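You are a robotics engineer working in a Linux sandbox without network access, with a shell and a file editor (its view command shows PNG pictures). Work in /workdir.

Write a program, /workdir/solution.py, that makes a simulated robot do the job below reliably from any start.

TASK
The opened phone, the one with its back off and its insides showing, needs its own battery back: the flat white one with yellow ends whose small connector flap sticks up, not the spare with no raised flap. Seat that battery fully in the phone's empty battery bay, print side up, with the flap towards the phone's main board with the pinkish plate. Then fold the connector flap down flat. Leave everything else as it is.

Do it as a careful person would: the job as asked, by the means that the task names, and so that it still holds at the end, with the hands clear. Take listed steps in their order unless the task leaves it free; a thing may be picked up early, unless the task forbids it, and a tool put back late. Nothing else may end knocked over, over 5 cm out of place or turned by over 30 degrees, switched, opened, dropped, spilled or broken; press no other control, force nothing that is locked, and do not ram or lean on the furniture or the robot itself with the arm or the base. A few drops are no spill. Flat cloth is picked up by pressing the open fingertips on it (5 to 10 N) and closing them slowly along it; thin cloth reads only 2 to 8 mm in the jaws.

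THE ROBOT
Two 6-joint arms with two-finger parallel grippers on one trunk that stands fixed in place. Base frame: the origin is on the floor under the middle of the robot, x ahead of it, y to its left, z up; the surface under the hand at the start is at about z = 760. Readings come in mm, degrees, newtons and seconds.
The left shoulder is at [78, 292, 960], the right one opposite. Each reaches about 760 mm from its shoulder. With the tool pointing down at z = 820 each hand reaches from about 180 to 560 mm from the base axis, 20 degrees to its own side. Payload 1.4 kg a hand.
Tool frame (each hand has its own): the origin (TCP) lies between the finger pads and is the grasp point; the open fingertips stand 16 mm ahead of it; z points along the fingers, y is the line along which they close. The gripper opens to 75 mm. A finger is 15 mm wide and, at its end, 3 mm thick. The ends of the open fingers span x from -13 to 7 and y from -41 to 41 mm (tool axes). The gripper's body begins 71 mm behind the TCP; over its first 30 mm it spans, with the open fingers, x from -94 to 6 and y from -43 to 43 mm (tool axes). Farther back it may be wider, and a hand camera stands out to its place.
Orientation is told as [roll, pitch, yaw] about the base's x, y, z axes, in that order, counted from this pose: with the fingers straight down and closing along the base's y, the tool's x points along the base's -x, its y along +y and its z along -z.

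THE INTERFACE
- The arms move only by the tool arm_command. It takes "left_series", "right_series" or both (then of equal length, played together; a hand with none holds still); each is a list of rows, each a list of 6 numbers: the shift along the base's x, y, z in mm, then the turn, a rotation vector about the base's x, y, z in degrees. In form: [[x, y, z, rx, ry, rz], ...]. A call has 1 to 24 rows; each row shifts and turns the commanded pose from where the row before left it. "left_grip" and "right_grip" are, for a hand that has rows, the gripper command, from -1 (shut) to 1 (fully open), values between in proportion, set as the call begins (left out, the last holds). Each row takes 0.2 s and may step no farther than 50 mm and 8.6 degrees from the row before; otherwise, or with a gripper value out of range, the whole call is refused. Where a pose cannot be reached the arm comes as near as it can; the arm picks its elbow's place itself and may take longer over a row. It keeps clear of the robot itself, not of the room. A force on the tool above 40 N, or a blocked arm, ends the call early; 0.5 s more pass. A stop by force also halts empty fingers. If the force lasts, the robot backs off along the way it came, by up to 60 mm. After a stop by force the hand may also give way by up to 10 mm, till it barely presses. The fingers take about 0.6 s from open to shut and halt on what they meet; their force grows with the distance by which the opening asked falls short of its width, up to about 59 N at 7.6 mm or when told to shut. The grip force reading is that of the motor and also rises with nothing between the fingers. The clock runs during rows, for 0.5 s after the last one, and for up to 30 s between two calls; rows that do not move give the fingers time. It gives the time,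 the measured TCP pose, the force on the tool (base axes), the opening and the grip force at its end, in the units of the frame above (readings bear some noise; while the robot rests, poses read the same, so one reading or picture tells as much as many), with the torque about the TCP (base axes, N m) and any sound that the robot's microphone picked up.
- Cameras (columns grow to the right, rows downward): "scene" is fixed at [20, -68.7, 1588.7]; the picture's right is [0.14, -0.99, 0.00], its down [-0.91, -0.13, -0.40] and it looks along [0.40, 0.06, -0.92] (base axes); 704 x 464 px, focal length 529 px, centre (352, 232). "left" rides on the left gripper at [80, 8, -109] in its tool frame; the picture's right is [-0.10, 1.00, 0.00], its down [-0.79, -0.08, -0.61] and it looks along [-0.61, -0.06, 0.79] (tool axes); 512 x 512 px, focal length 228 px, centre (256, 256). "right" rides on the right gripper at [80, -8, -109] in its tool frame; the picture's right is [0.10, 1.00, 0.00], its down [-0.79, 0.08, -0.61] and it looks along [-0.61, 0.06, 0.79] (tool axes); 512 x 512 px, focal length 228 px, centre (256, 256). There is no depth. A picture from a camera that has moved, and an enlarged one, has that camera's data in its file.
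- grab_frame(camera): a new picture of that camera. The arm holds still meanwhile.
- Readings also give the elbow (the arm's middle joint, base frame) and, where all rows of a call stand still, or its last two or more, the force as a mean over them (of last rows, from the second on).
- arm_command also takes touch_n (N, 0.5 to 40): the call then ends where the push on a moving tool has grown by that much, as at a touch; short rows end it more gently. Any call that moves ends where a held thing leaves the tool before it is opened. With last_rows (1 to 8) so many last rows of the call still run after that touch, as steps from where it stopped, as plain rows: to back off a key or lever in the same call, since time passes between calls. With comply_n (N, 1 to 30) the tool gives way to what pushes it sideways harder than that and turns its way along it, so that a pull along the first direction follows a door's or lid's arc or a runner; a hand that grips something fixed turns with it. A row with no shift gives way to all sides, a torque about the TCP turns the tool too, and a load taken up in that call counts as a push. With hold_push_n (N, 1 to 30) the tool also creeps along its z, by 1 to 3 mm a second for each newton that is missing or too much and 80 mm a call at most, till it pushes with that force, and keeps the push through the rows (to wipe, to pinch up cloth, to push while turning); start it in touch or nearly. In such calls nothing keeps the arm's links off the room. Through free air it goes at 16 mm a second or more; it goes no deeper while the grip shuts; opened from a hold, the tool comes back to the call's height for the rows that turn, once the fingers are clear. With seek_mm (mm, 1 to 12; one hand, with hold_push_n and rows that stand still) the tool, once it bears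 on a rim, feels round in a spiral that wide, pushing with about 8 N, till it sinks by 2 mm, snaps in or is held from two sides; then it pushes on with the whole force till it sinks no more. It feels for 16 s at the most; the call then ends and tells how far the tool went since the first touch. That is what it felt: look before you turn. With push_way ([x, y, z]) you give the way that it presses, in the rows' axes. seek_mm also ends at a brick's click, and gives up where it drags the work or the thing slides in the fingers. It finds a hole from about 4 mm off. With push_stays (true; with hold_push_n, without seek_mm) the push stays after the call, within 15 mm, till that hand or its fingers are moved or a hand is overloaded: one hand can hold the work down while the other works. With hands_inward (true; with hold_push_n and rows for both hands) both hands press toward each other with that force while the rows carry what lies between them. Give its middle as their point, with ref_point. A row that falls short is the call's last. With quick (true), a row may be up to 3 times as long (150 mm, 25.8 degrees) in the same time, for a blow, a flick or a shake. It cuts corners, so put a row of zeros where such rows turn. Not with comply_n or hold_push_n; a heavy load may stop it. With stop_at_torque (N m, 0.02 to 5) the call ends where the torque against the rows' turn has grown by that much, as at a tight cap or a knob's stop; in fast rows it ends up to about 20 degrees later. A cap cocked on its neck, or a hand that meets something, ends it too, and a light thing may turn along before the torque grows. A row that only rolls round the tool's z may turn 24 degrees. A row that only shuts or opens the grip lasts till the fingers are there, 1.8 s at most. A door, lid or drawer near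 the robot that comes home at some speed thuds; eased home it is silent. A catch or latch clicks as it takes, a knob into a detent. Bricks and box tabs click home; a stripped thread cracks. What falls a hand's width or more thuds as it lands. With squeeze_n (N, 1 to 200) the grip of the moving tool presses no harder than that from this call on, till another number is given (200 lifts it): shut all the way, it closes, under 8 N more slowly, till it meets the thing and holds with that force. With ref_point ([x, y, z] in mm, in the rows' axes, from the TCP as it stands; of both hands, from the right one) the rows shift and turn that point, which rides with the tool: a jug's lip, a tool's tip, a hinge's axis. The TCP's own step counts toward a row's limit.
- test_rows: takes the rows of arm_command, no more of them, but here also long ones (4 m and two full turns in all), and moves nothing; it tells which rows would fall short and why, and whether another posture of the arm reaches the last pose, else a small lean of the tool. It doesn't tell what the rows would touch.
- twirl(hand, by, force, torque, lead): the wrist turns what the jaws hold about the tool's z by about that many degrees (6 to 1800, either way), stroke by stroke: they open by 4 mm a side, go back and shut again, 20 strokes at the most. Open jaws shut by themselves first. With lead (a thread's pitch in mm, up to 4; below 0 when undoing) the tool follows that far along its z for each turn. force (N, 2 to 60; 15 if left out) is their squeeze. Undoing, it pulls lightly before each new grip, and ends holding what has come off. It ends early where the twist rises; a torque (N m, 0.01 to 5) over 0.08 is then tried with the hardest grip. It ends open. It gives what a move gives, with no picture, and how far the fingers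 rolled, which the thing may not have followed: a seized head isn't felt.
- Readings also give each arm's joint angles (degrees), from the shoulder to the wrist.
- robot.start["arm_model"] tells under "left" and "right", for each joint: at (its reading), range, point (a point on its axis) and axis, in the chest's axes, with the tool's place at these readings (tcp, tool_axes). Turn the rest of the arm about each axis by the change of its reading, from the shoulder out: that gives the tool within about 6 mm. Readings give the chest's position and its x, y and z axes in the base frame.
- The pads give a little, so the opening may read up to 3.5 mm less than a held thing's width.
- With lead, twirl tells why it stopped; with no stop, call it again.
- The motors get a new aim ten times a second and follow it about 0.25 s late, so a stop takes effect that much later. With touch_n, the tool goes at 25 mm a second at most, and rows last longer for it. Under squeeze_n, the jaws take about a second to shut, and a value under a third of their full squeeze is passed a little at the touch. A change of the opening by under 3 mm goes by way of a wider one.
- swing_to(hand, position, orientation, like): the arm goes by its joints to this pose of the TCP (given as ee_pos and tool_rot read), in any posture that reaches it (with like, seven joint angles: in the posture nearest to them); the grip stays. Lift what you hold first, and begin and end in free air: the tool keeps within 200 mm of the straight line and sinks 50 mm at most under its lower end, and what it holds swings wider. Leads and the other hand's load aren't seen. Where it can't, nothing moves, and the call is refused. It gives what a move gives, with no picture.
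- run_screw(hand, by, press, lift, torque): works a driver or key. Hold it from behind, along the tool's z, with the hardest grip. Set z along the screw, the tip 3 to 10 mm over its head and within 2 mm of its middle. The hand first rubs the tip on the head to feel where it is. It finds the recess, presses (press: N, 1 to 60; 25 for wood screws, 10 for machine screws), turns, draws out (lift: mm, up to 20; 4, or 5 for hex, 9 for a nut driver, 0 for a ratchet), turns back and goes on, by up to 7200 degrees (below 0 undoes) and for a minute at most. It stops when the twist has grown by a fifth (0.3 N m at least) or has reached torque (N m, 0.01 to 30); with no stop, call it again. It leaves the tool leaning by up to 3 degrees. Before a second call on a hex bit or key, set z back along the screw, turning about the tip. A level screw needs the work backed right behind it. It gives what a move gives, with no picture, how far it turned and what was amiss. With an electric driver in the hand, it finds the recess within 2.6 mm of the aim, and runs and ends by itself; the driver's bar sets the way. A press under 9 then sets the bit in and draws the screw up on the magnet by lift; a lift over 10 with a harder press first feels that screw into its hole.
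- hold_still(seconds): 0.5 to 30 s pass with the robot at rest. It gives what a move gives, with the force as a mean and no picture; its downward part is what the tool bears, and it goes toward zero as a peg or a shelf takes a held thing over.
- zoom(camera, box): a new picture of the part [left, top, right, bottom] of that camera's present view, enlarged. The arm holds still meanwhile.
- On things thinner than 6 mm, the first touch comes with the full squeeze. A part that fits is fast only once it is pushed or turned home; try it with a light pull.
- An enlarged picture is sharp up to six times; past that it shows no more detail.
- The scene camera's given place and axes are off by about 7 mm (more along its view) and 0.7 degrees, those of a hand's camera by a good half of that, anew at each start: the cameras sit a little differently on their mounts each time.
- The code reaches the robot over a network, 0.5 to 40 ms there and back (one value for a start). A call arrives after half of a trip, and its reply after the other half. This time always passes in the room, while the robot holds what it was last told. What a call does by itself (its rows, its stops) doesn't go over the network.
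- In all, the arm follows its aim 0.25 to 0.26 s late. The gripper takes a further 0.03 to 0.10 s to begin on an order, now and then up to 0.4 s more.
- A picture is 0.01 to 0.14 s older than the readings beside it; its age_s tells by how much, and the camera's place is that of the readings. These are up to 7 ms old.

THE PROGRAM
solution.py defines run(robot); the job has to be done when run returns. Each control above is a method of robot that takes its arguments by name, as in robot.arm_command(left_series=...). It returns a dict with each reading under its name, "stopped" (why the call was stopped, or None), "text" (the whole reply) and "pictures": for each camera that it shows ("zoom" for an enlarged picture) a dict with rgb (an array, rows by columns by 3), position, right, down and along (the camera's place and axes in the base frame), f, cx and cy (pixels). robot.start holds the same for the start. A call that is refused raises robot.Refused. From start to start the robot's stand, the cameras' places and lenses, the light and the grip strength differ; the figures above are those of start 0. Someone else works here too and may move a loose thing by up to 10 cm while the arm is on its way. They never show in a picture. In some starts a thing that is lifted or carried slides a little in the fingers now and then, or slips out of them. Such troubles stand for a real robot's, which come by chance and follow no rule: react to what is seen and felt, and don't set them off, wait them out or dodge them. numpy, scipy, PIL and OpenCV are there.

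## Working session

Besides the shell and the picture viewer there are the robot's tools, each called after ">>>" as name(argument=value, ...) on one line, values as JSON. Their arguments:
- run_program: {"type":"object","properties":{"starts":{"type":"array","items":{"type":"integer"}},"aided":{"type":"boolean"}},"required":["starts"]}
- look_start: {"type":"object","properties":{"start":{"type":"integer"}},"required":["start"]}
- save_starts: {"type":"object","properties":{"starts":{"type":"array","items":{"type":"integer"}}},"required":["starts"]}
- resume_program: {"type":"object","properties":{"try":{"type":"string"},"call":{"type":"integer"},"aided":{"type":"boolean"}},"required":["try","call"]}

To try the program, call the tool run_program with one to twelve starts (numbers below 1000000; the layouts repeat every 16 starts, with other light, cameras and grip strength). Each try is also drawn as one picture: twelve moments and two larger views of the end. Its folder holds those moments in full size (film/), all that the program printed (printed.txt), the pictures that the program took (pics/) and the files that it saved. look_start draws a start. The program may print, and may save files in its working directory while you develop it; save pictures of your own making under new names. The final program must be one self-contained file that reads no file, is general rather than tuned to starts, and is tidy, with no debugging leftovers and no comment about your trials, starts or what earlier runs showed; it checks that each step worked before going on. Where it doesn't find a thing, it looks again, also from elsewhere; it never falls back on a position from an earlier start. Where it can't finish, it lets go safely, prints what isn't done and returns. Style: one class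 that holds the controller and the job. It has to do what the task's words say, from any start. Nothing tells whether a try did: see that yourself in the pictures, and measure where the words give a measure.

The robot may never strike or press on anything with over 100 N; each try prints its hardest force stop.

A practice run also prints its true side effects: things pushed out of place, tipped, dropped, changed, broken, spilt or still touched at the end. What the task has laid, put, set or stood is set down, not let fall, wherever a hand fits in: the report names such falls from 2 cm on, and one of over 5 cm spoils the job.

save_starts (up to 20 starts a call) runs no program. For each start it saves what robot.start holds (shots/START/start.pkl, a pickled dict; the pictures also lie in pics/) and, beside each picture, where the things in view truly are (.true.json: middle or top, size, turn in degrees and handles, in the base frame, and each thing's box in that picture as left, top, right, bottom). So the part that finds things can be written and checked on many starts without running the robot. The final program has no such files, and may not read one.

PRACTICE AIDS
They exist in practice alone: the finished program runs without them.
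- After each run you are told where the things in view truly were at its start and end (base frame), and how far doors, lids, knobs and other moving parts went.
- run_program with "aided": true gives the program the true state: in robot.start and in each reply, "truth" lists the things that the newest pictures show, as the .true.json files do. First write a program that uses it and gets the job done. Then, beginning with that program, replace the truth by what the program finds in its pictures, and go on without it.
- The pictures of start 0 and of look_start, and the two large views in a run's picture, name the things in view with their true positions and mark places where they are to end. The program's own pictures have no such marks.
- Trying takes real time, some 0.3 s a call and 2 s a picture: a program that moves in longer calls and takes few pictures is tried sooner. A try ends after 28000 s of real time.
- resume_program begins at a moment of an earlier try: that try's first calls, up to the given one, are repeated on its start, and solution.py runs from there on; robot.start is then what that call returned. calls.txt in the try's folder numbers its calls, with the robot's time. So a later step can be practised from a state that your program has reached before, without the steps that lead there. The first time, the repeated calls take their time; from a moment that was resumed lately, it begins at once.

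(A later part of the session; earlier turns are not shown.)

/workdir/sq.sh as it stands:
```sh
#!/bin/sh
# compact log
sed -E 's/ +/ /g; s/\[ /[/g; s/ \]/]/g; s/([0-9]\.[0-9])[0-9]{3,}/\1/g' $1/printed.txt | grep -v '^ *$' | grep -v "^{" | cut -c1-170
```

>>> run_program(starts=[28,29,30,31,32,33,34,35])

```text
start 28: the program ran to its end; ended at 104 s after 98 calls; force stops 0; side effects: none; picture: runs/013_start28/film.png
truly, at the start (base frame, mm): opened phone middle [300.0, 37.0, 766.0], turned -101.0 degrees; battery connector middle [493.0, 25.0, 788.0], turned to 40.0 degrees (shut 0.0, open 70.0); dark blue phone power button middle [440.0, -179.0, 921.0], slid to -0.0 (shut 0.0, open 1.0); dark blue phone middle [453.0, -142.0, 903.0], turned -120.0 degrees; phone stand middle [456.0, -144.0, 835.0], turned -120.0 degrees; multimeter hold button middle [321.0, -208.0, 799.0], slid to -0.0 (shut 0.0, open 2.0); screen glue tube middle [338.0, -125.0, 771.0], turned -171.0 degrees; brass nozzle middle [378.0, -168.0, 766.0], turned -134.0 degrees; red test probe middle [354.0, -158.0, 766.0], turned -160.0 degrees; black test probe middle [334.0, -179.0, 769.0], turned 179.0 degrees; multimeter dial middle [291.0, -225.0, 801.0], turned to 0.0 degrees (shut 0.0, open 225.0); yellow jumper wire spool middle [405.0, -192.0, 769.0], turned -90.0 degrees; multimeter light button middle [318.0, -247.0, 799.0], slid to -0.0 (shut 0.0, open 2.0); flux tin middle [399.0, -66.0, 768.0], turned -90.0 degrees; looped white cable middle [383.0, -56.0, 770.0]; glue tube cap middle [273.0, -136.0, 772.0], turned -171.0 degrees
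truly, at the end (base frame, mm): opened phone middle [300.0, 37.0, 766.0], turned -101.0 degrees; battery connector middle [311.0, 77.0, 771.0], turned to -0.3 degrees (shut 0.0, open 70.0); multimeter dial middle [291.0, -225.0, 801.0], turned to 0.0 degrees (shut 0.0, open 225.0); multimeter hold button middle [321.0, -208.0, 799.0], slid to -0.0 (shut 0.0, open 2.0); multimeter light button middle [318.0, -247.0, 799.0], slid to -0.0 (shut 0.0, open 2.0); black test lead middle [213.0, -212.0, 787.0]; dark blue phone middle [453.0, -142.0, 903.0], turned -120.0 degrees; multimeter middle [298.0, -225.0, 787.0], turned -95.0 degrees; left mouse button middle [290.0, -285.0, 786.0], turned to -0.0 degrees (shut 0.0, open 1.0); solder reel middle [374.0, 283.0, 778.0], turned -90.0 degrees; mouse wheel middle [295.0, -295.0, 782.0], turned to 0.0 degrees (shut 0.0, open 360.0); right mouse button middle [292.0, -307.0, 786.0], turned to -0.0 degrees (shut 0.0, open 1.0); black test probe middle [334.0, -179.0, 769.0], turned 179.0 degrees; computer mouse middle [267.0, -299.0, 777.0], turned -83.0 degrees; glue tube cap middle [273.0, -136.0, 772.0], turned -171.0 degrees; red test probe middle [354.0, -158.0, 766.0], turned -160.0 degrees
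truly, parts that move: battery connector turns from 0 (shut) to 70 (open) degrees: 40 at the start, -0.3 to 40 on the way, -0.3 at the end; dark blue phone power button slides from 0 (shut) to 1 (open) mm: -0 at the start, -0 to -0 on the way, -0 at the end; multimeter hold button slides from 0 (shut) to 2 (open) mm: -0 at the start, -0 to -0 on the way, -0 at the end; multimeter dial turns from 0 (shut) to 225 (open) degrees: 0 at the start, 0 to 0 on the way, 0 at the end; multimeter light button slides from 0 (shut) to 2 (open) mm: -0 at the start, -0 to -0 on the way, -0 at the end; left mouse button turns from 0 (shut) to 1 (open) degrees: -0 at the start, -0 to -0 on the way, -0 at the end; mouse wheel turns from 0 (shut) to 360 (open) degrees: 0 at the start, 0 to 0 on the way, 0 at the end; right mouse button turns from 0 (shut) to 1 (open) degrees: -0 at the start, -0 to -0 on the way, -0 at the end
76 [-0.64  0.46  0.7  -0.11  0.11 -0.02]
    . 94.8 [306.12  70.14 786.65   0.34   1.73  76.29] lag [ 2.   3.9 10.4] [1.7, 2.5, -2.7] 0.0 39.8 
    . 98.3 [297.71  47.91 815.22  -0.85   0.53   2.  ] lag [ 1.3 -1.2  5.8] [2.6, 4.6, -0.2] 0.0 39.5 
  fit battery 12 1.0 [298.65  26.69 771.06   0.15  -0.11  75.9 ]
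  flap 0.84 [-2  0  2  4  6]
in bay [ 1.92 -1.61 -1.13  0.21 -0.24 -0.37] [-0.22  0.36] [-1.43 -1.2  -1.06 -0.83]
  fit battery 3 1.0 [298.62  26.69 771.04   0.17  -0.16  75.93]
  fit phone 3 0.98 [298.56  26.43 771.22   0.46  -0.1   75.92]
in bay [ 0.27  0.01 -0.18 -0.29 -0.06  0.01] [1.63 2.24] [-0.06 -0.39  0.03 -0.3 ]
The battery is seated and its flap lies flat.
    . 100.1 [295.3   45.68 852.74  -1.64   1.32   2.13] lag [2.2 2.  7.3] [0.1, -0.2, -0.9] 0.0 39.0 
    . 101.5 [262.16  43.78 915.02  -0.63   0.32   1.43] lag [-2.2  1.7  5. ] [-1.7, -3.0, -1.8] 0.0 40.1 
    . 104.2 [ 262.71 -217.68  989.11    0.17   -0.23   -0.17] lag [-2.6 -2.3  0.9] [1.9, 1.1, 1.7] 0.0 39.3

start 29: the program ran to its end; ended at 108 s after 102 calls; force stops 0; side effects: none; picture: runs/013_start29/film.png
truly, at the start (base frame, mm): opened phone middle [350.0, 37.0, 766.0], turned -101.0 degrees; glue tube cap middle [323.0, -136.0, 772.0], turned -171.0 degrees; screen glue tube middle [388.0, -125.0, 771.0], turned -171.0 degrees; multimeter hold button middle [371.0, -208.0, 799.0], slid to -0.0 (shut 0.0, open 2.0); dark blue phone middle [503.0, -142.0, 903.0], turned -120.0 degrees; multimeter dial middle [341.0, -225.0, 801.0], turned to 0.0 degrees (shut 0.0, open 225.0); black test probe middle [384.0, -179.0, 769.0], turned 179.0 degrees; red test probe middle [404.0, -158.0, 766.0], turned -160.0 degrees; black test lead middle [263.0, -212.0, 787.0]; looped white cable middle [433.0, -56.0, 770.0]; multimeter middle [348.0, -225.0, 787.0], turned -95.0 degrees; flux tin middle [449.0, -66.0, 768.0], turned -90.0 degrees; screen film middle [351.0, 42.0, 762.0], turned -101.0 degrees; multimeter light button middle [368.0, -247.0, 799.0], slid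 to -0.0 (shut 0.0, open 2.0); brass nozzle middle [428.0, -168.0, 766.0], turned -134.0 degrees; red rubber work mat middle [389.0, 35.0, 761.0], turned -90.0 degrees
truly, at the end (base frame, mm): opened phone middle [350.0, 37.0, 766.0], turned -101.0 degrees; battery connector middle [361.0, 77.0, 771.0], turned to -0.1 degrees (shut 0.0, open 70.0); black test lead middle [263.0, -212.0, 787.0]; multimeter dial middle [341.0, -225.0, 801.0], turned to 0.0 degrees (shut 0.0, open 225.0); multimeter hold button middle [371.0, -208.0, 799.0], slid to -0.0 (shut 0.0, open 2.0); multimeter light button middle [368.0, -247.0, 799.0], slid to -0.0 (shut 0.0, open 2.0); multimeter middle [348.0, -225.0, 787.0], turned -95.0 degrees; left mouse button middle [340.0, -285.0, 786.0], turned to -0.0 degrees (shut 0.0, open 1.0); mouse wheel middle [345.0, -295.0, 782.0], turned to 0.0 degrees (shut 0.0, open 360.0); right mouse button middle [342.0, -307.0, 786.0], turned to -0.0 degrees (shut 0.0, open 1.0); glue tube cap middle [323.0, -136.0, 772.0], turned -171.0 degrees; computer mouse middle [317.0, -299.0, 777.0], turned -83.0 degrees; solder reel middle [424.0, 283.0, 778.0], turned -90.0 degrees; black test probe middle [384.0, -179.0, 769.0], turned 179.0 degrees; dark blue phone middle [503.0, -142.0, 903.0], turned -120.0 degrees; red test probe middle [404.0, -158.0, 766.0], turned -160.0 degrees
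truly, parts that move: multimeter hold button slides from 0 (shut) to 2 (open) mm: -0 at the start, -0 to -0 on the way, -0 at the end; multimeter dial turns from 0 (shut) to 225 (open) degrees: 0 at the start, 0 to 0 on the way, 0 at the end; multimeter light button slides from 0 (shut) to 2 (open) mm: -0 at the start, -0 to -0 on the way, -0 at the end; left mouse button turns from 0 (shut) to 1 (open) degrees: -0 at the start, -0 to -0 on the way, -0 at the end; mouse wheel turns from 0 (shut) to 360 (open) degrees: 0 at the start, 0 to 0 on the way, 0 at the end; right mouse button turns from 0 (shut) to 1 (open) degrees: -0 at the start, -0 to -0 on the way, -0 at the end; battery connector turns from 0 (shut) to 70 (open) degrees: 40 at the start, -0.1 to 40 on the way, -0.1 at the end; opened phone power button slides from 0 (shut) to 1 (open) mm: -0 at the start, -0 to -0 on the way, -0 at the end
42530237644 [-0.3  -0.61  0.45  0.08 -5.12  0.08]
    . 98.2 [361.7   67.07 787.8    0.62  -3.96  78.78] lag [1.5 2.7 9.5] [-4.1, -6.5, -1.6] 0.7 0.1 
    . 101.9 [352.51  43.43 815.14  -0.24   0.53   4.53] lag [ 1.5 -1.7  6.2] [3.0, 3.7, -1.2] 0.7 0.1 
  fit battery 12 1.0 [351.6   21.44 772.61   0.23  -0.23  78.63]
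  flap 0.93 [-4 -2  0  2  4]
in bay [ 1.   -0.19 -0.79  0.19 -0.2  -0.15] [0.82 1.94] [-1.06 -0.85 -0.74 -0.53]
  fit battery 3 1.0 [351.58  21.46 772.58   0.21  -0.29  78.64]
  fit phone 3 0.97 [351.54  21.22 772.66   0.33  -0.21  78.58]
in bay [ 0.24  0.   -0.08 -0.12 -0.08  0.07] [1.62 2.2 ] [-0.07 -0.2   0.05 -0.08]
The battery is seated and its flap lies flat.
    . 103.8 [352.31  43.13 857.46  -0.53   0.94   4.64] lag [0.1 0.2 2.6] [-3.0, -2.4, -1.2] 0.7 0.1 
    . 105.3 [263.5   43.31 914.34  -0.4    0.21   2.75] lag [-3.6 -0.3  5.7] [4.8, 6.1, 0.7] 0.7 0.0 
    . 108.0 [ 262.1  -216.62  988.93    0.52    0.17    0.23] lag [-2.2 -3.2  1.1] [0.9, 2.0, 0.3] 0.7 0.1

start 30: the program ran to its end; ended at 111 s after 102 calls; force stops 0; side effects: none; picture: runs/013_start30/film.png
truly, at the start (base frame, mm): opened phone middle [350.0, 37.0, 766.0], turned -101.0 degrees; glue tube cap middle [323.0, -136.0, 772.0], turned -171.0 degrees; screen glue tube middle [388.0, -125.0, 771.0], turned -171.0 degrees; multimeter hold button middle [371.0, -208.0, 799.0], slid to -0.0 (shut 0.0, open 2.0); dark blue phone middle [503.0, -142.0, 903.0], turned -120.0 degrees; multimeter dial middle [341.0, -225.0, 801.0], turned to 0.0 degrees (shut 0.0, open 225.0); black test probe middle [384.0, -179.0, 769.0], turned 179.0 degrees; red test probe middle [404.0, -158.0, 766.0], turned -160.0 degrees; looped white cable middle [433.0, -56.0, 770.0]; black test lead middle [263.0, -212.0, 787.0]; multimeter middle [347.0, -226.0, 787.0], turned -95.0 degrees; flux tin middle [449.0, -66.0, 768.0], turned -90.0 degrees; screen film middle [351.0, 42.0, 762.0], turned -101.0 degrees; multimeter light button middle [368.0, -247.0, 799.0], slid to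 -0.0 (shut 0.0, open 2.0); brass nozzle middle [428.0, -168.0, 766.0], turned -134.0 degrees; solder reel middle [425.0, 283.0, 778.0], turned -90.0 degrees
truly, at the end (base frame, mm): opened phone middle [350.0, 37.0, 766.0], turned -101.0 degrees; battery connector middle [361.0, 77.0, 771.0], turned to -0.3 degrees (shut 0.0, open 70.0); black test lead middle [263.0, -212.0, 787.0]; multimeter dial middle [341.0, -225.0, 801.0], turned to 0.0 degrees (shut 0.0, open 225.0); multimeter hold button middle [371.0, -208.0, 799.0], slid to -0.0 (shut 0.0, open 2.0); multimeter light button middle [368.0, -247.0, 799.0], slid to -0.0 (shut 0.0, open 2.0); multimeter middle [347.0, -226.0, 787.0], turned -95.0 degrees; left mouse button middle [340.0, -285.0, 786.0], turned to -0.0 degrees (shut 0.0, open 1.0); mouse wheel middle [345.0, -295.0, 782.0], turned to 0.0 degrees (shut 0.0, open 360.0); right mouse button middle [342.0, -307.0, 786.0], turned to -0.0 degrees (shut 0.0, open 1.0); computer mouse middle [317.0, -299.0, 777.0], turned -83.0 degrees; glue tube cap middle [323.0, -136.0, 772.0], turned -171.0 degrees; solder reel middle [425.0, 283.0, 778.0], turned -90.0 degrees; black test probe middle [384.0, -179.0, 769.0], turned 179.0 degrees; dark blue phone middle [503.0, -142.0, 903.0], turned -120.0 degrees; red test probe middle [404.0, -158.0, 766.0], turned -160.0 degrees
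truly, parts that move: multimeter hold button slides from 0 (shut) to 2 (open) mm: -0 at the start, -0 to -0 on the way, -0 at the end; multimeter dial turns from 0 (shut) to 225 (open) degrees: 0 at the start, 0 to 0 on the way, 0 at the end; multimeter light button slides from 0 (shut) to 2 (open) mm: -0 at the start, -0 to -0 on the way, -0 at the end; left mouse button turns from 0 (shut) to 1 (open) degrees: -0 at the start, -0 to -0 on the way, -0 at the end; mouse wheel turns from 0 (shut) to 360 (open) degrees: 0 at the start, 0 to 0 on the way, 0 at the end; right mouse button turns from 0 (shut) to 1 (open) degrees: -0 at the start, -0 to -0 on the way, -0 at the end; battery connector turns from 0 (shut) to 70 (open) degrees: 40 at the start, -0.3 to 40 on the way, -0.3 at the end; opened phone power button slides from 0 (shut) to 1 (open) mm: -0 at the start, -0 to -0 on the way, -0 at the end
87284524 [-0.41 -0.5   0.54 -0.1  -5.5   0.13]
    . 100.9 [360.62  68.28 787.62   0.56  -4.47  77.95] lag [ 1.1  3.1 10.1] [2.0, 2.5, -1.9] 0.0 35.1 
    . 104.6 [350.5   44.26 814.76  -0.4    0.82   3.72] lag [ 1.8 -0.8  7. ] [5.4, 5.3, -1.0] 0.0 35.7 
  fit battery 12 1.0 [351.64  22.68 773.76  -0.4   -0.12  77.63]
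  flap 0.92 [-4 -2  0  2  4]
in bay [ 1.3  -0.71  0.59 -0.59  0.07  0.06] [0.56 1.5 ] [0.97 0.31 0.87 0.21]
  fit battery 3 1.0 [351.63  22.72 773.79  -0.42  -0.17  77.65]
  fit phone 3 0.99 [351.54  22.46 773.88  -0.3   -0.12  77.54]
in bay [ 0.27 -0.02 -0.1  -0.12 -0.04  0.11] [1.57 2.14] [-0.06 -0.2   0.   -0.13]
The battery is seated and its flap lies flat.
    . 106.7 [350.    43.84 850.57  -0.79   1.2    3.83] lag [0.4 0.3 9.4] [-1.5, -1.0, -1.9] 0.0 35.2 
    . 108.2 [261.95  42.16 915.34  -0.11   0.23   2.12] lag [-2.   1.6  4.7] [5.9, 7.5, 2.5] 0.0 35.4 
    . 111.0 [ 262.36 -216.73  986.03    0.57   -0.12    0.11] lag [-2.3 -3.1  4. ] [1.9, 1.6, 0.6] 0.0 35.0

start 31: the program ran to its end; ended at 114 s after 106 calls; force stops 0; side effects: none; picture: runs/013_start31/film.png
truly, at the start (base frame, mm): opened phone middle [350.0, 37.0, 766.0], turned -101.0 degrees; battery connector middle [543.0, 25.0, 788.0], turned to 40.0 degrees (shut 0.0, open 70.0); dark blue phone middle [503.0, -142.0, 903.0], turned -120.0 degrees; multimeter hold button middle [371.0, -208.0, 799.0], slid to -0.0 (shut 0.0, open 2.0); multimeter dial middle [341.0, -225.0, 801.0], turned to 0.0 degrees (shut 0.0, open 225.0); black test probe middle [384.0, -179.0, 769.0], turned 179.0 degrees; screen glue tube middle [388.0, -125.0, 771.0], turned -171.0 degrees; glue tube cap middle [323.0, -136.0, 772.0], turned -171.0 degrees; multimeter light button middle [368.0, -247.0, 799.0], slid to -0.0 (shut 0.0, open 2.0); red test probe middle [404.0, -158.0, 766.0], turned -160.0 degrees; multimeter middle [347.0, -226.0, 787.0], turned -95.0 degrees; brass nozzle middle [428.0, -168.0, 766.0], turned -134.0 degrees; phone stand middle [506.0, -144.0,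 835.0], turned -120.0 degrees; black test lead middle [263.0, -212.0, 787.0]; yellow jumper wire spool middle [455.0, -192.0, 769.0], turned -90.0 degrees; looped white cable middle [433.0, -56.0, 770.0]
truly, at the end (base frame, mm): opened phone middle [350.0, 37.0, 766.0], turned -101.0 degrees; battery connector middle [361.0, 77.0, 771.0], turned to 3.1 degrees (shut 0.0, open 70.0); black test lead middle [263.0, -212.0, 787.0]; multimeter dial middle [341.0, -225.0, 801.0], turned to 0.0 degrees (shut 0.0, open 225.0); multimeter light button middle [368.0, -247.0, 799.0], slid to -0.0 (shut 0.0, open 2.0); multimeter hold button middle [371.0, -208.0, 799.0], slid to -0.0 (shut 0.0, open 2.0); left mouse button middle [340.0, -285.0, 786.0], turned to -0.0 degrees (shut 0.0, open 1.0); multimeter middle [347.0, -226.0, 787.0], turned -95.0 degrees; mouse wheel middle [345.0, -295.0, 782.0], turned to 0.0 degrees (shut 0.0, open 360.0); right mouse button middle [342.0, -307.0, 786.0], turned to -0.0 degrees (shut 0.0, open 1.0); computer mouse middle [317.0, -299.0, 777.0], turned -83.0 degrees; solder reel middle [425.0, 283.0, 778.0], turned -90.0 degrees; glue tube cap middle [323.0, -136.0, 772.0], turned -171.0 degrees; black test probe middle [384.0, -179.0, 769.0], turned 179.0 degrees; dark blue phone middle [503.0, -142.0, 903.0], turned -120.0 degrees; red test probe middle [404.0, -158.0, 766.0], turned -160.0 degrees
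truly, parts that move: battery connector turns from 0 (shut) to 70 (open) degrees: 40 at the start, 3.1 to 40 on the way, 3.1 at the end; multimeter hold button slides from 0 (shut) to 2 (open) mm: -0 at the start, -0 to -0 on the way, -0 at the end; multimeter dial turns from 0 (shut) to 225 (open) degrees: 0 at the start, 0 to 0 on the way, 0 at the end; multimeter light button slides from 0 (shut) to 2 (open) mm: -0 at the start, -0 to -0 on the way, -0 at the end; left mouse button turns from 0 (shut) to 1 (open) degrees: -0 at the start, -0 to -0 on the way, -0 at the end; mouse wheel turns from 0 (shut) to 360 (open) degrees: 0 at the start, 0 to 0 on the way, 0 at the end; right mouse button turns from 0 (shut) to 1 (open) degrees: -0 at the start, -0 to -0 on the way, -0 at the end; opened phone volume button slides from 0 (shut) to 1 (open) mm: -0 at the start, -0 to -0 on the way, -0 at the end
8149207262886 [ 1.   -0.32  1.17 -0.05 -5.4   0.09]
    . 104.2 [357.3   80.05 788.62   0.29  -4.25  80.65] lag [2.2 4.  9.9] [0.0, 0.2, -1.8] 0.0 21.7 
    . 107.9 [348.54  55.53 815.81  -0.28   0.16   6.09] lag [ 2.6 -1.1  6. ] [4.6, 5.4, 0.2] 0.0 22.0 
  fit battery 12 1.0 [349.42  31.39 772.88  -0.28   0.08  80.38]
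  flap 0.93 [0 2 4 6 8]
in bay [-1.98 -2.42  0.3  -0.31  0.21 -0.  ] [-0.08 -0.17] [ 0.63  0.29  0.31 -0.04]
  fit battery 3 1.0 [349.42  31.39 772.88  -0.28   0.03  80.39]
  fit phone 3 0.99 [349.33  31.13 773.02  -0.15  -0.03  80.22]
in bay [ 0.27 -0.04 -0.14 -0.13  0.06  0.17] [1.53 2.08] [-0.03 -0.17 -0.12 -0.26]
The battery is seated and its flap lies flat.
    . 110.0 [344.75  51.88 850.82  -1.07   0.98   6.19] lag [3.6 3.4 9.2] [0.4, 0.6, -2.4] 0.0 21.5 
    . 111.5 [260.3   50.   914.61  -0.45   0.3    2.98] lag [-0.4  1.7  5.4] [-0.1, -0.1, -0.5] 0.0 21.4 
    . 114.5 [ 259.83 -220.96  987.71   -0.4     0.17   -0.12] lag [0.1 0.8 2.3] [1.9, 1.8, 0.6] 0.0 22.1

start 32: the program ran to its end; ended at 105 s after 98 calls; force stops 0; side effects: none; picture: runs/013_start32/film.png
truly, at the start (base frame, mm): opened phone middle [300.0, -13.0, 766.0], turned -101.0 degrees; battery connector middle [493.0, -25.0, 788.0], turned to 40.0 degrees (shut 0.0, open 70.0); dark blue phone middle [453.0, -192.0, 903.0], turned -120.0 degrees; multimeter hold button middle [321.0, -258.0, 799.0], slid to -0.0 (shut 0.0, open 2.0); multimeter dial middle [291.0, -275.0, 801.0], turned to 0.0 degrees (shut 0.0, open 225.0); multimeter light button middle [318.0, -297.0, 799.0], slid to -0.0 (shut 0.0, open 2.0); phone stand middle [456.0, -194.0, 835.0], turned -120.0 degrees; black test probe middle [334.0, -229.0, 769.0], turned 179.0 degrees; red test probe middle [354.0, -208.0, 766.0], turned -160.0 degrees; screen glue tube middle [338.0, -175.0, 771.0], turned -171.0 degrees; multimeter middle [297.0, -276.0, 787.0], turned -95.0 degrees; brass nozzle middle [378.0, -218.0, 766.0], turned -134.0 degrees; glue tube cap middle [273.0, -186.0,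 772.0], turned -171.0 degrees; yellow jumper wire spool middle [405.0, -242.0, 769.0], turned -90.0 degrees; looped white cable middle [383.0, -106.0, 770.0]; white screwdriver middle [399.0, -299.0, 765.0], turned 100.0 degrees
truly, at the end (base frame, mm): opened phone middle [300.0, -13.0, 766.0], turned -101.0 degrees; battery connector middle [311.0, 26.0, 771.0], turned to -0.2 degrees (shut 0.0, open 70.0); multimeter dial middle [291.0, -275.0, 801.0], turned to 0.0 degrees (shut 0.0, open 225.0); multimeter hold button middle [321.0, -258.0, 799.0], slid to -0.0 (shut 0.0, open 2.0); dark blue phone middle [453.0, -192.0, 903.0], turned -120.0 degrees; multimeter light button middle [318.0, -297.0, 799.0], slid to -0.0 (shut 0.0, open 2.0); black test lead middle [213.0, -262.0, 787.0]; multimeter middle [297.0, -276.0, 787.0], turned -95.0 degrees; solder reel middle [375.0, 233.0, 778.0], turned -90.0 degrees; glue tube cap middle [273.0, -186.0, 772.0], turned -171.0 degrees; black test probe middle [334.0, -229.0, 769.0], turned 179.0 degrees; left mouse button middle [290.0, -335.0, 786.0], turned to -0.0 degrees (shut 0.0, open 1.0); screen glue tube middle [338.0, -175.0, 771.0], turned -171.0 degrees; red test probe middle [354.0, -208.0, 766.0], turned -160.0 degrees; mouse wheel middle [295.0, -345.0, 782.0], turned to 0.0 degrees (shut 0.0, open 360.0); right mouse button middle [292.0, -357.0, 786.0], turned to -0.0 degrees (shut 0.0, open 1.0)
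truly, parts that move: battery connector turns from 0 (shut) to 70 (open) degrees: 40 at the start, -0.2 to 40 on the way, -0.2 at the end; multimeter hold button slides from 0 (shut) to 2 (open) mm: -0 at the start, -0 to -0 on the way, -0 at the end; multimeter dial turns from 0 (shut) to 225 (open) degrees: 0 at the start, 0 to 0 on the way, 0 at the end; multimeter light button slides from 0 (shut) to 2 (open) mm: -0 at the start, -0 to -0 on the way, -0 at the end; left mouse button turns from 0 (shut) to 1 (open) degrees: -0 at the start, -0 to -0 on the way, -0 at the end; mouse wheel turns from 0 (shut) to 360 (open) degrees: 0 at the start, 0 to 0 on the way, 0 at the end; right mouse button turns from 0 (shut) to 1 (open) degrees: -0 at the start, -0 to -0 on the way, -0 at the end; opened phone volume button slides from 0 (shut) to 1 (open) mm: -0 at the start, -0 to -0 on the way, -0 at the end
848471641898 [ 0.83 -0.45  0.47 -0.21 -0.15  0.08]
    . 95.5 [305.35  34.89 785.01   0.48   1.2   80.21] lag [1.  3.  7.7] [2.8, 2.8, -2.8] 0.0 36.3 
    . 99.3 [297.52   8.92 812.56  -0.68   0.81   5.59] lag [ 0.5 -0.4  4.3] [4.5, 4.4, -0.7] 0.0 36.0 
  fit battery 12 1.0 [294.98 -12.45 771.63  -0.62  -0.39  80.13]
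  flap 0.89 [-4 -2  0  2  4]
in bay [-0.11 -1.49  3.12 -0.72 -0.41 -0.04] [1.77 0.73] [3.21 2.41 3.83 3.04]
  fit battery 3 1.0 [294.96 -12.51 771.67  -0.62  -0.44  80.18]
  fit phone 3 0.99 [294.89 -12.76 771.78  -0.48  -0.39  80.22]
in bay [ 0.26 -0.02 -0.11 -0.14 -0.05 -0.04] [1.62 2.2 ] [-0.07 -0.22  0.   -0.15]
The battery is seated and its flap lies flat.
    . 101.3 [296.21   7.73 855.67  -1.3    1.61   5.52] lag [1.1 1.  4.3] [-1.9, -1.2, -1.6] 0.0 36.6 
    . 102.5 [261.76   9.67 917.87   0.06   0.23   3.04] lag [-1.8 -1.9  2.1] [2.8, 1.8, -0.1] 0.0 36.9 
    . 105.0 [ 262.13 -219.38  988.26   -0.23   -0.     -0.06] lag [-2.1 -0.7  1.7] [3.2, 1.7, 1.1] 0.0 36.5

start 33: the program ran to its end; ended at 102 s after 93 calls; force stops 0; side effects: none; picture: runs/013_start33/film.png
truly, at the start (base frame, mm): opened phone middle [300.0, 37.0, 766.0], turned -101.0 degrees; battery connector middle [493.0, 25.0, 788.0], turned to 40.0 degrees (shut 0.0, open 70.0); dark blue phone middle [453.0, -142.0, 903.0], turned -120.0 degrees; screen glue tube middle [338.0, -125.0, 771.0], turned -171.0 degrees; glue tube cap middle [273.0, -136.0, 772.0], turned -171.0 degrees; multimeter hold button middle [321.0, -208.0, 799.0], slid to -0.0 (shut 0.0, open 2.0); looped white cable middle [383.0, -56.0, 770.0]; red test probe middle [354.0, -158.0, 766.0], turned -160.0 degrees; flux tin middle [399.0, -66.0, 768.0], turned -90.0 degrees; black test probe middle [334.0, -179.0, 769.0], turned 179.0 degrees; phone stand middle [456.0, -144.0, 835.0], turned -120.0 degrees; multimeter dial middle [291.0, -225.0, 801.0], turned to 0.0 degrees (shut 0.0, open 225.0); brass nozzle middle [378.0, -168.0, 766.0], turned -134.0 degrees; red needle pick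 middle [435.0, -73.0, 765.0], turned -147.0 degrees; multimeter middle [298.0, -225.0, 787.0], turned -95.0 degrees; multimeter light button middle [318.0, -247.0, 799.0], slid to -0.0 (shut 0.0, open 2.0)
truly, at the end (base frame, mm): opened phone middle [300.0, 37.0, 766.0], turned -101.0 degrees; battery connector middle [311.0, 77.0, 771.0], turned to -0.4 degrees (shut 0.0, open 70.0); multimeter dial middle [291.0, -225.0, 801.0], turned to 0.0 degrees (shut 0.0, open 225.0); multimeter hold button middle [321.0, -208.0, 799.0], slid to -0.0 (shut 0.0, open 2.0); multimeter light button middle [318.0, -247.0, 799.0], slid to -0.0 (shut 0.0, open 2.0); black test lead middle [213.0, -212.0, 787.0]; dark blue phone middle [453.0, -142.0, 903.0], turned -120.0 degrees; multimeter middle [298.0, -225.0, 787.0], turned -95.0 degrees; left mouse button middle [290.0, -285.0, 786.0], turned to -0.0 degrees (shut 0.0, open 1.0); solder reel middle [374.0, 283.0, 778.0], turned -90.0 degrees; mouse wheel middle [295.0, -295.0, 782.0], turned to 0.0 degrees (shut 0.0, open 360.0); right mouse button middle [292.0, -307.0, 786.0], turned to -0.0 degrees (shut 0.0, open 1.0); black test probe middle [334.0, -179.0, 769.0], turned 179.0 degrees; computer mouse middle [267.0, -299.0, 777.0], turned -83.0 degrees; glue tube cap middle [273.0, -136.0, 772.0], turned -171.0 degrees; red test probe middle [354.0, -158.0, 766.0], turned -160.0 degrees
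truly, parts that move: battery connector turns from 0 (shut) to 70 (open) degrees: 40 at the start, -0.5 to 40 on the way, -0.4 at the end; multimeter hold button slides from 0 (shut) to 2 (open) mm: -0 at the start, -0 to -0 on the way, -0 at the end; multimeter dial turns from 0 (shut) to 225 (open) degrees: 0 at the start, 0 to 0 on the way, 0 at the end; multimeter light button slides from 0 (shut) to 2 (open) mm: -0 at the start, -0 to -0 on the way, -0 at the end; left mouse button turns from 0 (shut) to 1 (open) degrees: -0 at the start, -0 to -0 on the way, -0 at the end; mouse wheel turns from 0 (shut) to 360 (open) degrees: 0 at the start, 0 to 0 on the way, 0 at the end; right mouse button turns from 0 (shut) to 1 (open) degrees: -0 at the start, -0 to -0 on the way, -0 at the end; opened phone volume button slides from 0 (shut) to 1 (open) mm: -0 at the start, -0 to -0 on the way, -0 at the end
7158278727 [ 0.43 -0.17  0.26  0.13 -0.06  0.19]
    . 92.2 [308.27  73.09 788.23   0.46   1.41  77.41] lag [2.3 4.2 9.4] [-0.8, -0.2, -2.0] 0.0 44.0 
    . 95.9 [299.28  49.16 816.    -0.51   0.41   2.69] lag [ 1.5 -0.3  5.9] [-0.4, 0.1, -0.3] 0.0 43.8 
  fit battery 12 1.0 [300.28  27.92 771.48  -0.01   0.33  76.94]
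  flap 0.93 [-2  0  2  4]
in bay [ 1.14 -0.92 -1.7   0.07  0.31  0.04] [0.74 1.29] [-1.51 -1.43 -1.98 -1.9 ]
  fit battery 3 1.0 [300.42  28.06 771.43  -0.01   0.26  76.98]
  fit phone 3 0.97 [300.34  27.83 771.59   0.15   0.28  76.67]
in bay [ 0.24 -0.02 -0.15 -0.16 -0.02  0.31] [1.49 1.99] [-0.08 -0.26 -0.04 -0.22]
The battery is seated and its flap lies flat.
    . 97.8 [297.52  46.76 851.02  -1.21   1.03   2.8 ] lag [1.6 2.2 9. ] [-0.8, -1.0, -1.9] 0.0 43.8 
    . 98.9 [260.57  47.27 913.1   -0.51   0.44   1.72] lag [-0.7 -0.7  6.9] [3.2, 3.9, -0.8] 0.0 43.6 
    . 101.8 [ 264.45 -218.25  989.5     0.06   -0.23   -0.  ] lag [-4.4 -1.7  0.5] [2.5, 2.0, 1.5] 0.0 44.0

start 34: the program ran to its end; ended at 107 s after 100 calls; force stops 0; side effects: none; picture: runs/013_start34/film.png
truly, at the start (base frame, mm): opened phone middle [350.0, 37.0, 766.0], turned -101.0 degrees; glue tube cap middle [323.0, -136.0, 772.0], turned -171.0 degrees; screen glue tube middle [388.0, -125.0, 771.0], turned -171.0 degrees; multimeter hold button middle [371.0, -208.0, 799.0], slid to -0.0 (shut 0.0, open 2.0); dark blue phone middle [503.0, -142.0, 903.0], turned -120.0 degrees; multimeter dial middle [341.0, -225.0, 801.0], turned to 0.0 degrees (shut 0.0, open 225.0); black test probe middle [384.0, -179.0, 769.0], turned 179.0 degrees; red test probe middle [404.0, -158.0, 766.0], turned -160.0 degrees; black test lead middle [263.0, -212.0, 787.0]; looped white cable middle [433.0, -56.0, 770.0]; multimeter middle [348.0, -225.0, 787.0], turned -95.0 degrees; multimeter light button middle [368.0, -247.0, 799.0], slid to -0.0 (shut 0.0, open 2.0); flux tin middle [449.0, -66.0, 768.0], turned -90.0 degrees; brass nozzle middle [428.0, -168.0, 766.0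], turned -134.0 degrees; solder reel middle [424.0, 283.0, 778.0], turned -90.0 degrees; screen film middle [351.0, 42.0, 762.0], turned -101.0 degrees
truly, at the end (base frame, mm): opened phone middle [350.0, 37.0, 766.0], turned -101.0 degrees; battery connector middle [361.0, 77.0, 771.0], turned to -0.2 degrees (shut 0.0, open 70.0); black test lead middle [263.0, -212.0, 787.0]; multimeter dial middle [341.0, -225.0, 801.0], turned to 0.0 degrees (shut 0.0, open 225.0); multimeter light button middle [368.0, -247.0, 799.0], slid to -0.0 (shut 0.0, open 2.0); multimeter hold button middle [371.0, -208.0, 799.0], slid to -0.0 (shut 0.0, open 2.0); left mouse button middle [340.0, -285.0, 786.0], turned to -0.0 degrees (shut 0.0, open 1.0); multimeter middle [348.0, -225.0, 787.0], turned -95.0 degrees; mouse wheel middle [345.0, -295.0, 782.0], turned to 0.0 degrees (shut 0.0, open 360.0); right mouse button middle [342.0, -307.0, 786.0], turned to -0.0 degrees (shut 0.0, open 1.0); computer mouse middle [317.0, -299.0, 777.0], turned -83.0 degrees; solder reel middle [424.0, 283.0, 778.0], turned -90.0 degrees; glue tube cap middle [323.0, -136.0, 772.0], turned -171.0 degrees; black test probe middle [384.0, -179.0, 769.0], turned 179.0 degrees; dark blue phone middle [503.0, -142.0, 903.0], turned -120.0 degrees; red test probe middle [404.0, -158.0, 766.0], turned -160.0 degrees
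truly, parts that move: multimeter hold button slides from 0 (shut) to 2 (open) mm: -0 at the start, -0 to -0 on the way, -0 at the end; multimeter dial turns from 0 (shut) to 225 (open) degrees: 0 at the start, 0 to 0 on the way, 0 at the end; multimeter light button slides from 0 (shut) to 2 (open) mm: -0 at the start, -0 to -0 on the way, -0 at the end; left mouse button turns from 0 (shut) to 1 (open) degrees: -0 at the start, -0 to -0 on the way, -0 at the end; mouse wheel turns from 0 (shut) to 360 (open) degrees: 0 at the start, 0 to 0 on the way, 0 at the end; right mouse button turns from 0 (shut) to 1 (open) degrees: -0 at the start, -0 to -0 on the way, -0 at the end; battery connector turns from 0 (shut) to 70 (open) degrees: 40 at the start, -0.2 to 40 on the way, -0.2 at the end; opened phone volume button slides from 0 (shut) to 1 (open) mm: -0 at the start, -0 to -0 on the way, -0 at the end
590188 [ 1.51 -0.6   0.76 -0.26 -5.61  0.06]
    . 97.3 [358.82  86.01 789.93  -0.11  -4.65  82.15] lag [0.9 3.2 7.5] [4.0, 5.2, -1.5] 0.0 35.9 
    . 101.0 [349.59  58.71 814.5   -0.47   0.38   7.7 ] lag [2.  0.1 6.7] [1.9, 1.9, -1.8] 0.0 36.5 
  fit battery 12 1.0 [349.43  34.3  771.72  -0.74  -0.33  81.55]
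  flap 0.88 [-4 -2  0  2  4  6]
in bay [-3.15 -2.57 -0.75 -0.75 -0.24 -0.72] [-1.65 -0.87] [-0.52 -1.35 -0.16 -0.99]
  fit battery 3 1.0 [348.29  35.15 771.7   -0.75  -0.38  82.15]
  fit phone 3 0.98 [348.25  34.9  771.81  -0.52  -0.3   82.42]
in bay [ 0.25 -0.   -0.11 -0.23 -0.07 -0.27] [1.5  2.04] [-0.04 -0.3   0.07 -0.19]
The battery is seated and its flap lies flat.
    . 102.9 [349.42  57.72 856.5   -0.79   0.68   7.5 ] lag [0.1 0.9 3.5] [-3.7, -2.8, -2.1] 0.0 36.3 
    . 104.4 [263.07  59.99 915.2   -0.33   0.41   4.01] lag [-3.2 -2.4  4.8] [6.0, 8.0, 1.3] 0.0 36.1 
    . 107.3 [ 261.85 -220.91  989.89   -0.46   -0.29    0.12] lag [-1.8  0.8  0.1] [2.1, 1.5, 0.3] 0.0 36.1

start 35: the program ran to its end; ended at 109 s after 107 calls; force stops 0; side effects: none; picture: runs/013_start35/film.png
truly, at the start (base frame, mm): opened phone middle [300.0, -13.0, 766.0], turned -101.0 degrees; battery connector middle [493.0, -25.0, 788.0], turned to 40.0 degrees (shut 0.0, open 70.0); solder reel middle [375.0, 233.0, 778.0], turned -90.0 degrees; dark blue phone middle [453.0, -192.0, 903.0], turned -120.0 degrees; sleeved phone display middle [464.0, 207.0, 782.0], turned -147.0 degrees; black USB plug middle [421.0, 263.0, 765.0], turned 55.0 degrees; steel shim middle [407.0, 267.0, 761.0], turned -89.0 degrees; thin blue wire middle [492.0, 147.0, 773.0]; heat tape roll middle [447.0, 261.0, 766.0], turned -90.0 degrees; glue tube cap middle [273.0, -186.0, 772.0], turned -171.0 degrees; screen glue tube middle [338.0, -175.0, 771.0], turned -171.0 degrees; multimeter hold button middle [321.0, -258.0, 799.0], slid to -0.0 (shut 0.0, open 2.0); red tape liner middle [465.0, 84.0, 762.0], turned -160.0 degrees; looped white cable middle [383.0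, -106.0, 770.0]; red spares box middle [506.0, 186.0, 769.0], turned -142.0 degrees; multimeter dial middle [291.0, -275.0, 801.0], turned to 0.0 degrees (shut 0.0, open 225.0)
truly, at the end (base frame, mm): opened phone middle [300.0, -13.0, 766.0], turned -101.0 degrees; battery connector middle [311.0, 27.0, 771.0], turned to -0.2 degrees (shut 0.0, open 70.0); multimeter dial middle [291.0, -275.0, 801.0], turned to 0.0 degrees (shut 0.0, open 225.0); dark blue phone middle [453.0, -192.0, 903.0], turned -120.0 degrees; multimeter hold button middle [321.0, -258.0, 799.0], slid to -0.0 (shut 0.0, open 2.0); black test lead middle [213.0, -262.0, 787.0]; multimeter light button middle [318.0, -297.0, 799.0], slid to -0.0 (shut 0.0, open 2.0); glue tube cap middle [273.0, -186.0, 772.0], turned -171.0 degrees; multimeter middle [297.0, -276.0, 787.0], turned -95.0 degrees; solder reel middle [375.0, 233.0, 778.0], turned -90.0 degrees; black test probe middle [334.0, -229.0, 769.0], turned 179.0 degrees; screen glue tube middle [338.0, -175.0, 771.0], turned -171.0 degrees; red test probe middle [354.0, -208.0, 766.0], turned -160.0 degrees; left mouse button middle [290.0, -335.0, 786.0], turned to -0.0 degrees (shut 0.0, open 1.0); mouse wheel middle [295.0, -345.0, 782.0], turned to 0.0 degrees (shut 0.0, open 360.0); steel shim middle [407.0, 267.0, 761.0], turned -89.0 degrees
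truly, parts that move: battery connector turns from 0 (shut) to 70 (open) degrees: 40 at the start, -0.2 to 40 on the way, -0.2 at the end; multimeter hold button slides from 0 (shut) to 2 (open) mm: -0 at the start, -0 to -0 on the way, -0 at the end; multimeter dial turns from 0 (shut) to 225 (open) degrees: 0 at the start, 0 to 0 on the way, 0 at the end; multimeter light button slides from 0 (shut) to 2 (open) mm: -0 at the start, -0 to -0 on the way, -0 at the end; left mouse button turns from 0 (shut) to 1 (open) degrees: -0 at the start, -0 to -0 on the way, -0 at the end; mouse wheel turns from 0 (shut) to 360 (open) degrees: 0 at the start, 0 to 0 on the way, 0 at the end; opened phone volume button slides from 0 (shut) to 1 (open) mm: -0 at the start, -0 to -0 on the way, -0 at the end; opened phone power button slides from 0 (shut) to 1 (open) mm: -0 at the start, -0 to -0 on the way, -0 at the end
31989480216 [-0.19  0.26  0.55  0.04  0.32  0.01]
    . 99.9 [314.78  14.74 788.99   0.98   1.11  81.7 ] lag [1.1 2.4 7.5] [0.6, 0.6, -2.2] 0.0 26.5 
    . 103.6 [307.67 -11.01 816.39  -0.01   1.1    7.59] lag [ 1.7 -0.7  4.1] [4.4, 3.8, -1.3] 0.0 26.1 
  fit battery 12 1.0 [302.73 -32.01 771.61   0.37  -0.81  81.4 ]
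  flap 0.87 [-4 -2  0  2  4]
in bay [-0.78  0.22  0.67 -0.41 -0.5  -0.21] [1.   1.87] [0.52 0.06 1.28 0.83]
  fit battery 3 1.0 [302.73 -32.01 771.62   0.33  -0.82  81.4 ]
  fit phone 3 0.98 [302.63 -32.27 771.75   0.49  -0.78  81.39]
in bay [ 0.26 -0.05 -0.13 -0.16 -0.04  0.01] [1.63 2.19] [-0.07 -0.26 -0.01 -0.19]
The battery is seated and its flap lies flat.
    . 105.6 [305.27 -12.83 853.92  -0.74   1.89   7.57] lag [2.2 1.6 6.1] [-0.9, -0.7, -1.8] 0.0 27.2 
    . 106.9 [260.2  -12.3  915.07  -0.21   0.58   3.78] lag [-0.4 -0.6  4.9] [2.0, 1.6, -0.5] 0.0 26.3 
    . 109.2 [ 263.46 -216.72  988.85    0.29   -0.      0.06] lag [-3.5 -3.2  1.1] [1.9, 2.3, 1.4] 0.0 26.1
```

```bash
cd /workdir && for s in 28 29 30 31 32 33 34 35; do echo == $s; sh sq.sh runs/013_start$s | grep -E "left the|heard|pressed" | cut -c1-150; done; sh sq.sh runs/013_start31 | tail -32 | head -22; echo;  sh sq.sh runs/013_start34 | tail -32 | head -22
```

```text
== 28
 . 70.2 [297.18 27.25 771.52 -0.65 0.33 76.17] lag [-2.4 -1.8 -10.3] [-2.5, -2.9, 4.7] 0.0 39.7 heard: snap
pressed True 0.1 [1.3 -0.74 0.29 -0.27 -0.01 -0.04]
 . 87.6 [308.19 74.27 773.92 0.06 0.42 76.3] lag [-0.5 0.7 -12.7] [-1.1, -1.7, 3.2] 0.0 39.2 heard: thud
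pressed True -0.3 [-0.64 0.46 0.7 -0.11 0.11 -0.02]
== 29
 . 74.7 [349.66 19.33 772.54 -0.1 0.45 79.05] lag [-1.5 -1.5 -6.5] [-2.2, -3.0, 3.3] 0.7 0.0 heard: snap
pressed True -0.1 [-1.54 1.27 0.18 0.15 0.22 0.24]
 . 93.3 [363.5 70.05 773.6 0.12 -5.06 78.87] lag [-2.5 0.3 -16.1] [2.1, 2.1, 6.0] 0.7 0.1 heard: thud
pressed True -0.4 [-0.3 -0.61 0.45 0.08 -5.12 0.08]
== 30
 . 73.3 [349.87 20.95 772.53 -0.23 0.24 77.64] lag [-0.3 -1.7 -5.] [-5.0, -3.4, 1.5] 0.0 34.7 heard: snap
pressed True -0.1 [-1.26 0.85 0.24 -0. 0.1 0.06]
 . 96.6 [361.92 71.42 773.62 0.04 -5.45 78.11] lag [-4. -1.4 -17.1] [-2.9, -3.9, 6.2] 0.0 34.9 heard: thud
pressed True -0.2 [-0.41 -0.5 0.54 -0.1 -5.5 0.13]
== 31
 . 78.0 [347.46 33.79 771.9 -0.28 0.24 80.62] lag [-2. -1.3 -7.8] [-1.6, -2.0, 3.5] 0.0 21.5 heard: snap
pressed True -0.5 [-0.35 -0.06 0.4 0.03 0.29 0.03]
pressed True 0.3 [1. -0.32 1.17 -0.05 -5.4 0.09]
== 32
 . 71.2 [294.54 -11.61 767.81 -0.4 0.28 80.15] lag [-1.8 -3.7 -5.3] [-0.5, 1.1, 4.1] 0.0 37.6 heard: snap
pressed True -0.4 [0.56 -0.77 0.22 -0.2 0.04 0.02]
 . 89.8 [306.14 38.49 769.52 0. 0. 80.5] lag [-2.8 -2.4 -11.8] [-2.1, -4.2, 4.1] 0.0 36.7 heard: thud
pressed True -0.8 [0.83 -0.45 0.47 -0.21 -0.15 0.08]
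== 33
 . 66.6 [299.27 27.33 772.12 -0.44 0.33 77.12] lag [-3.3 -1.5 -6.9] [1.4, 0.5, 3.5] 0.0 43.7 heard: snap
pressed True -0.3 [-0.56 -1.06 0.03 -0.32 0.14 -0.06]
 . 86.5 [310.75 77.62 774.11 0.04 0.12 77.41] lag [-1.9 1.1 -14.5] [-0.8, -5.1, 3.7] 0.0 43.9 heard: thud
pressed True -0.8 [0.43 -0.17 0.26 0.13 -0.06 0.19]
== 34
 . 71.7 [347.53 38.8 771.6 -0.46 0.05 81.89] lag [-1.2 -2.9 -9.6] [2.3, 2.5, 2.6] 0.0 35.9 heard: snap
pressed True -0.7 [0.35 -0.06 0.28 -0.12 -0.07 -0.1]
 . 92.2 [359.67 89.37 773.86 -0.54 -5.66 82.13] lag [-2.7 -1.4 -21.7] [-0.5, -2.2, 7.1] 0.0 35.7 heard: thud
pressed True -1.2 [1.51 -0.6 0.76 -0.26 -5.61 0.06]
== 35
 . 76.3 [303.34 -30.81 770.85 0.17 0.1 81.72] lag [-2.3 -2.3 -6.6] [-0.3, 0.2, 3.7] 0.0 26.3 heard: snap
pressed True 0.0 [0.84 0.11 0.27 -0.27 0.21 0.15]
 . 95.2 [316.02 17.38 772.66 0.56 0.18 81.73] lag [-1.2 1. -12.4] [-1.1, -1.7, 4.9] 0.0 26.5 heard: thud
pressed True 0.4 [-0.19 0.26 0.55 0.04 0.32 0.01]
 . 87.2 [344.48 29.7 785.81 0.24 1.32 80.59] lag [2.8 4. 9.3] [0.5, -0.3, -2.0] 0.0 21.5 
 . 89.5 [357.96 64.09 802.62 -0.98 -4.24 80.47] lag [-1.4 2.5 -4.2] [-3.5, -3.8, 0.7] 0.0 21.9 
 . 90.6 [358.37 74.22 793.73 -0.57 -4.66 80.75] lag [-2.1 0.9 -3.9] [0.6, -1.0, 0.6] 0.0 22.2 
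 . 91.4 [357.62 75.29 793.33 -0.38 -4.88 80.76] lag [-2.1 1.3 -5.7] [-1.8, -2.8, 0.7] 0.0 21.5 
 fit battery 3 1.0 [347.99 34.76 772.19 -0.21 -0.04 80.63]
 . 92.6 [357.38 76.81 785.52 -0.29 -4.56 80.76] lag [-1.4 2.3 -3.6] [-4.4, -7.2, 1.9] 0.0 22.1 
 . 93.3 [358.05 80.67 785.04 -0.01 -5.46 80.45] lag [-1.5 0.2 -3.4] [-5.3, -7.2, 0.6] 0.0 21.6 
 . 94.1 [357.63 80.11 785.14 0. -5.26 80.45] lag [-0.9 -0.4 -3.4] [0.2, -1.8, -0.4] 0.0 21.8 
 . 94.8 [357.42 79.83 783.03 0.01 -4.94 80.45] lag [-0.2 0.3 -3.8] [-4.1, -4.7, 0.3] 0.0 21.5 
 . 95.6 [358.33 81.46 780.83 0.02 -5.05 80.45] lag [-0.4 -0.3 -4.1] [0.3, -0.6, -0.2] 0.0 21.5 
 . 96.3 [359.34 82.9 780.34 -0.39 -5.26 80.76] lag [-1. -1. -6.1] [-2.7, -4.6, 0.6] 0.0 21.5 
 . 97.0 [360.25 83.68 779.24 -0.38 -5.58 80.65] lag [-2.1 -1.7 -7.5] [-7.3, -10.5, 0.7] 0.0 21.6 
 . 97.8 [360.08 84.57 778.74 -0.48 -5.56 80.76] lag [-2.5 -2.8 -9.5] [-0.2, -0.4, 2.1] 0.0 21.4 
 . 98.7 [359.82 84.26 775.24 -0.28 -5.45 80.76] lag [-2.8 -3.1 -8.5] [-0.8, -1.7, 1.8] 0.0 22.0 
 . 99.4 [359.92 84.26 775.04 -0.28 -5.45 80.76] lag [-2.9 -3.1 -10.8] [-2.7, -2.6, 2.5] 0.0 21.6 
 . 100.1 [360.22 83.96 774.94 -0.28 -5.45 80.64] lag [-3.2 -2.8 -13.2] [0.9, 0.2, 4.0] 0.0 21.9 
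 . 100.9 [359.52 84.46 774.74 -0.28 -5.45 80.76] lag [-2.5 -3.3 -15.5] [0.8, 0.0, 4.4] 0.0 21.8 
 . 101.6 [359.72 84.36 774.54 -0.28 -5.45 80.76] lag [-2.7 -3.2 -17.8] [0.2, 0.1, 6.0] 0.0 21.4 
 fit battery 3 1.0 [348.2 34.77 771.8 -0.24 -0.06 80.65]
pressed True 0.3 [1. -0.32 1.17 -0.05 -5.4 0.09]
 . 104.2 [357.3 80.05 788.62 0.29 -4.25 80.65] lag [2.2 4. 9.9] [0.0, 0.2, -1.8] 0.0 21.7 
 . 107.9 [348.54 55.53 815.81 -0.28 0.16 6.09] lag [2.6 -1.1 6.] [4.6, 5.4, 0.2] 0.0 22.0 

 . 82.2 [356.53 80.1 792.44 -0.12 -4.94 82.15] lag [-2.3 1.2 -5.5] [-0.8, -0.7, 0.9] 0.0 36.3 
 fit battery 3 1.0 [349.1 39.18 772.64 -0.3 -0.13 82.01]
 . 83.3 [357.61 83.17 785.45 -0.35 -5.27 81.87] lag [-2.1 0.7 -3.3] [-3.1, -7.5, 0.8] 0.0 35.6 
 . 84.0 [357.41 83.4 785.35 -0.34 -5.33 81.75] lag [-1.4 1.8 -5.7] [-3.4, -5.6, 0.6] 0.0 36.4 
 . 84.8 [358.48 85.65 782.54 -0.24 -5.15 81.86] lag [-1.9 0.7 -5.4] [-0.1, 0.2, 0.6] 0.0 35.8 
 . 85.6 [358.49 86.62 779.84 -0.34 -5.07 82.16] lag [-1.7 0.4 -5.2] [3.1, 2.8, -0.9] 0.0 35.8 
 . 86.5 [358.9 87.77 778.55 -0.33 -5.27 82.04] lag [-1.8 -0. -6.4] [-7.8, -10.3, 1.2] 0.0 36.2 
 . 87.2 [359.41 88.2 777.35 -0.35 -5.36 82.04] lag [-2.3 -0.3 -7.7] [-3.4, -4.9, 0.6] 0.0 35.9 
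 . 87.9 [359.84 88.95 776.55 -0.45 -5.57 82.04] lag [-2.9 -1. -9.4] [0.5, 0.4, 1.6] 0.0 35.9 
 . 88.6 [359.57 89.15 775.46 -0.53 -5.57 82.05] lag [-2.6 -1.2 -10.8] [-2.4, -3.6, 1.9] 0.0 36.3 
 . 89.3 [359.67 89.15 775.26 -0.53 -5.57 82.05] lag [-2.7 -1.2 -13.1] [0.1, -0.3, 3.2] 0.0 36.6 
 . 90.1 [359.67 89.15 774.96 -0.53 -5.57 82.05] lag [-2.7 -1.2 -15.3] [1.0, 0.7, 3.4] 0.0 35.8 
 . 90.8 [359.57 89.15 774.56 -0.53 -5.57 82.05] lag [-2.6 -1.2 -17.4] [-1.2, -3.6, 3.7] 0.0 35.8 
 . 91.5 [359.47 89.25 774.16 -0.51 -5.57 82.16] lag [-2.5 -1.3 -19.5] [-1.8, -2.3, 5.4] 0.0 36.1 
 . 92.2 [359.67 89.37 773.86 -0.54 -5.66 82.13] lag [-2.7 -1.4 -21.7] [-0.5, -2.2, 7.1] 0.0 35.7 heard: thud
 . 92.9 [359.67 89.47 773.76 -0.54 -5.66 82.13] lag [-2.7 -1.5 -24.1] [-1.4, -1.8, 6.2] 0.0 35.8 
 . 93.7 [359.67 89.47 773.56 -0.54 -5.66 82.13] lag [-2.7 -1.5 -26.4] [-0.4, -1.2, 8.6] 0.0 36.4 
 . 94.4 [359.87 89.47 773.46 -0.54 -5.66 82.13] lag [-2.9 -1.5 -28.8] [1.4, 2.4, 9.1] 0.0 35.8 
 fit battery 3 1.0 [349.23 39.15 771.14 -0.27 -0.04 82.06]
pressed True -1.2 [1.51 -0.6 0.76 -0.26 -5.61 0.06]
 . 97.3 [358.82 86.01 789.93 -0.11 -4.65 82.15] lag [0.9 3.2 7.5] [4.0, 5.2, -1.5] 0.0 35.9 
 . 101.0 [349.59 58.71 814.5 -0.47 0.38 7.7] lag [2. 0.1 6.7] [1.9, 1.9, -1.8] 0.0 36.5 
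```

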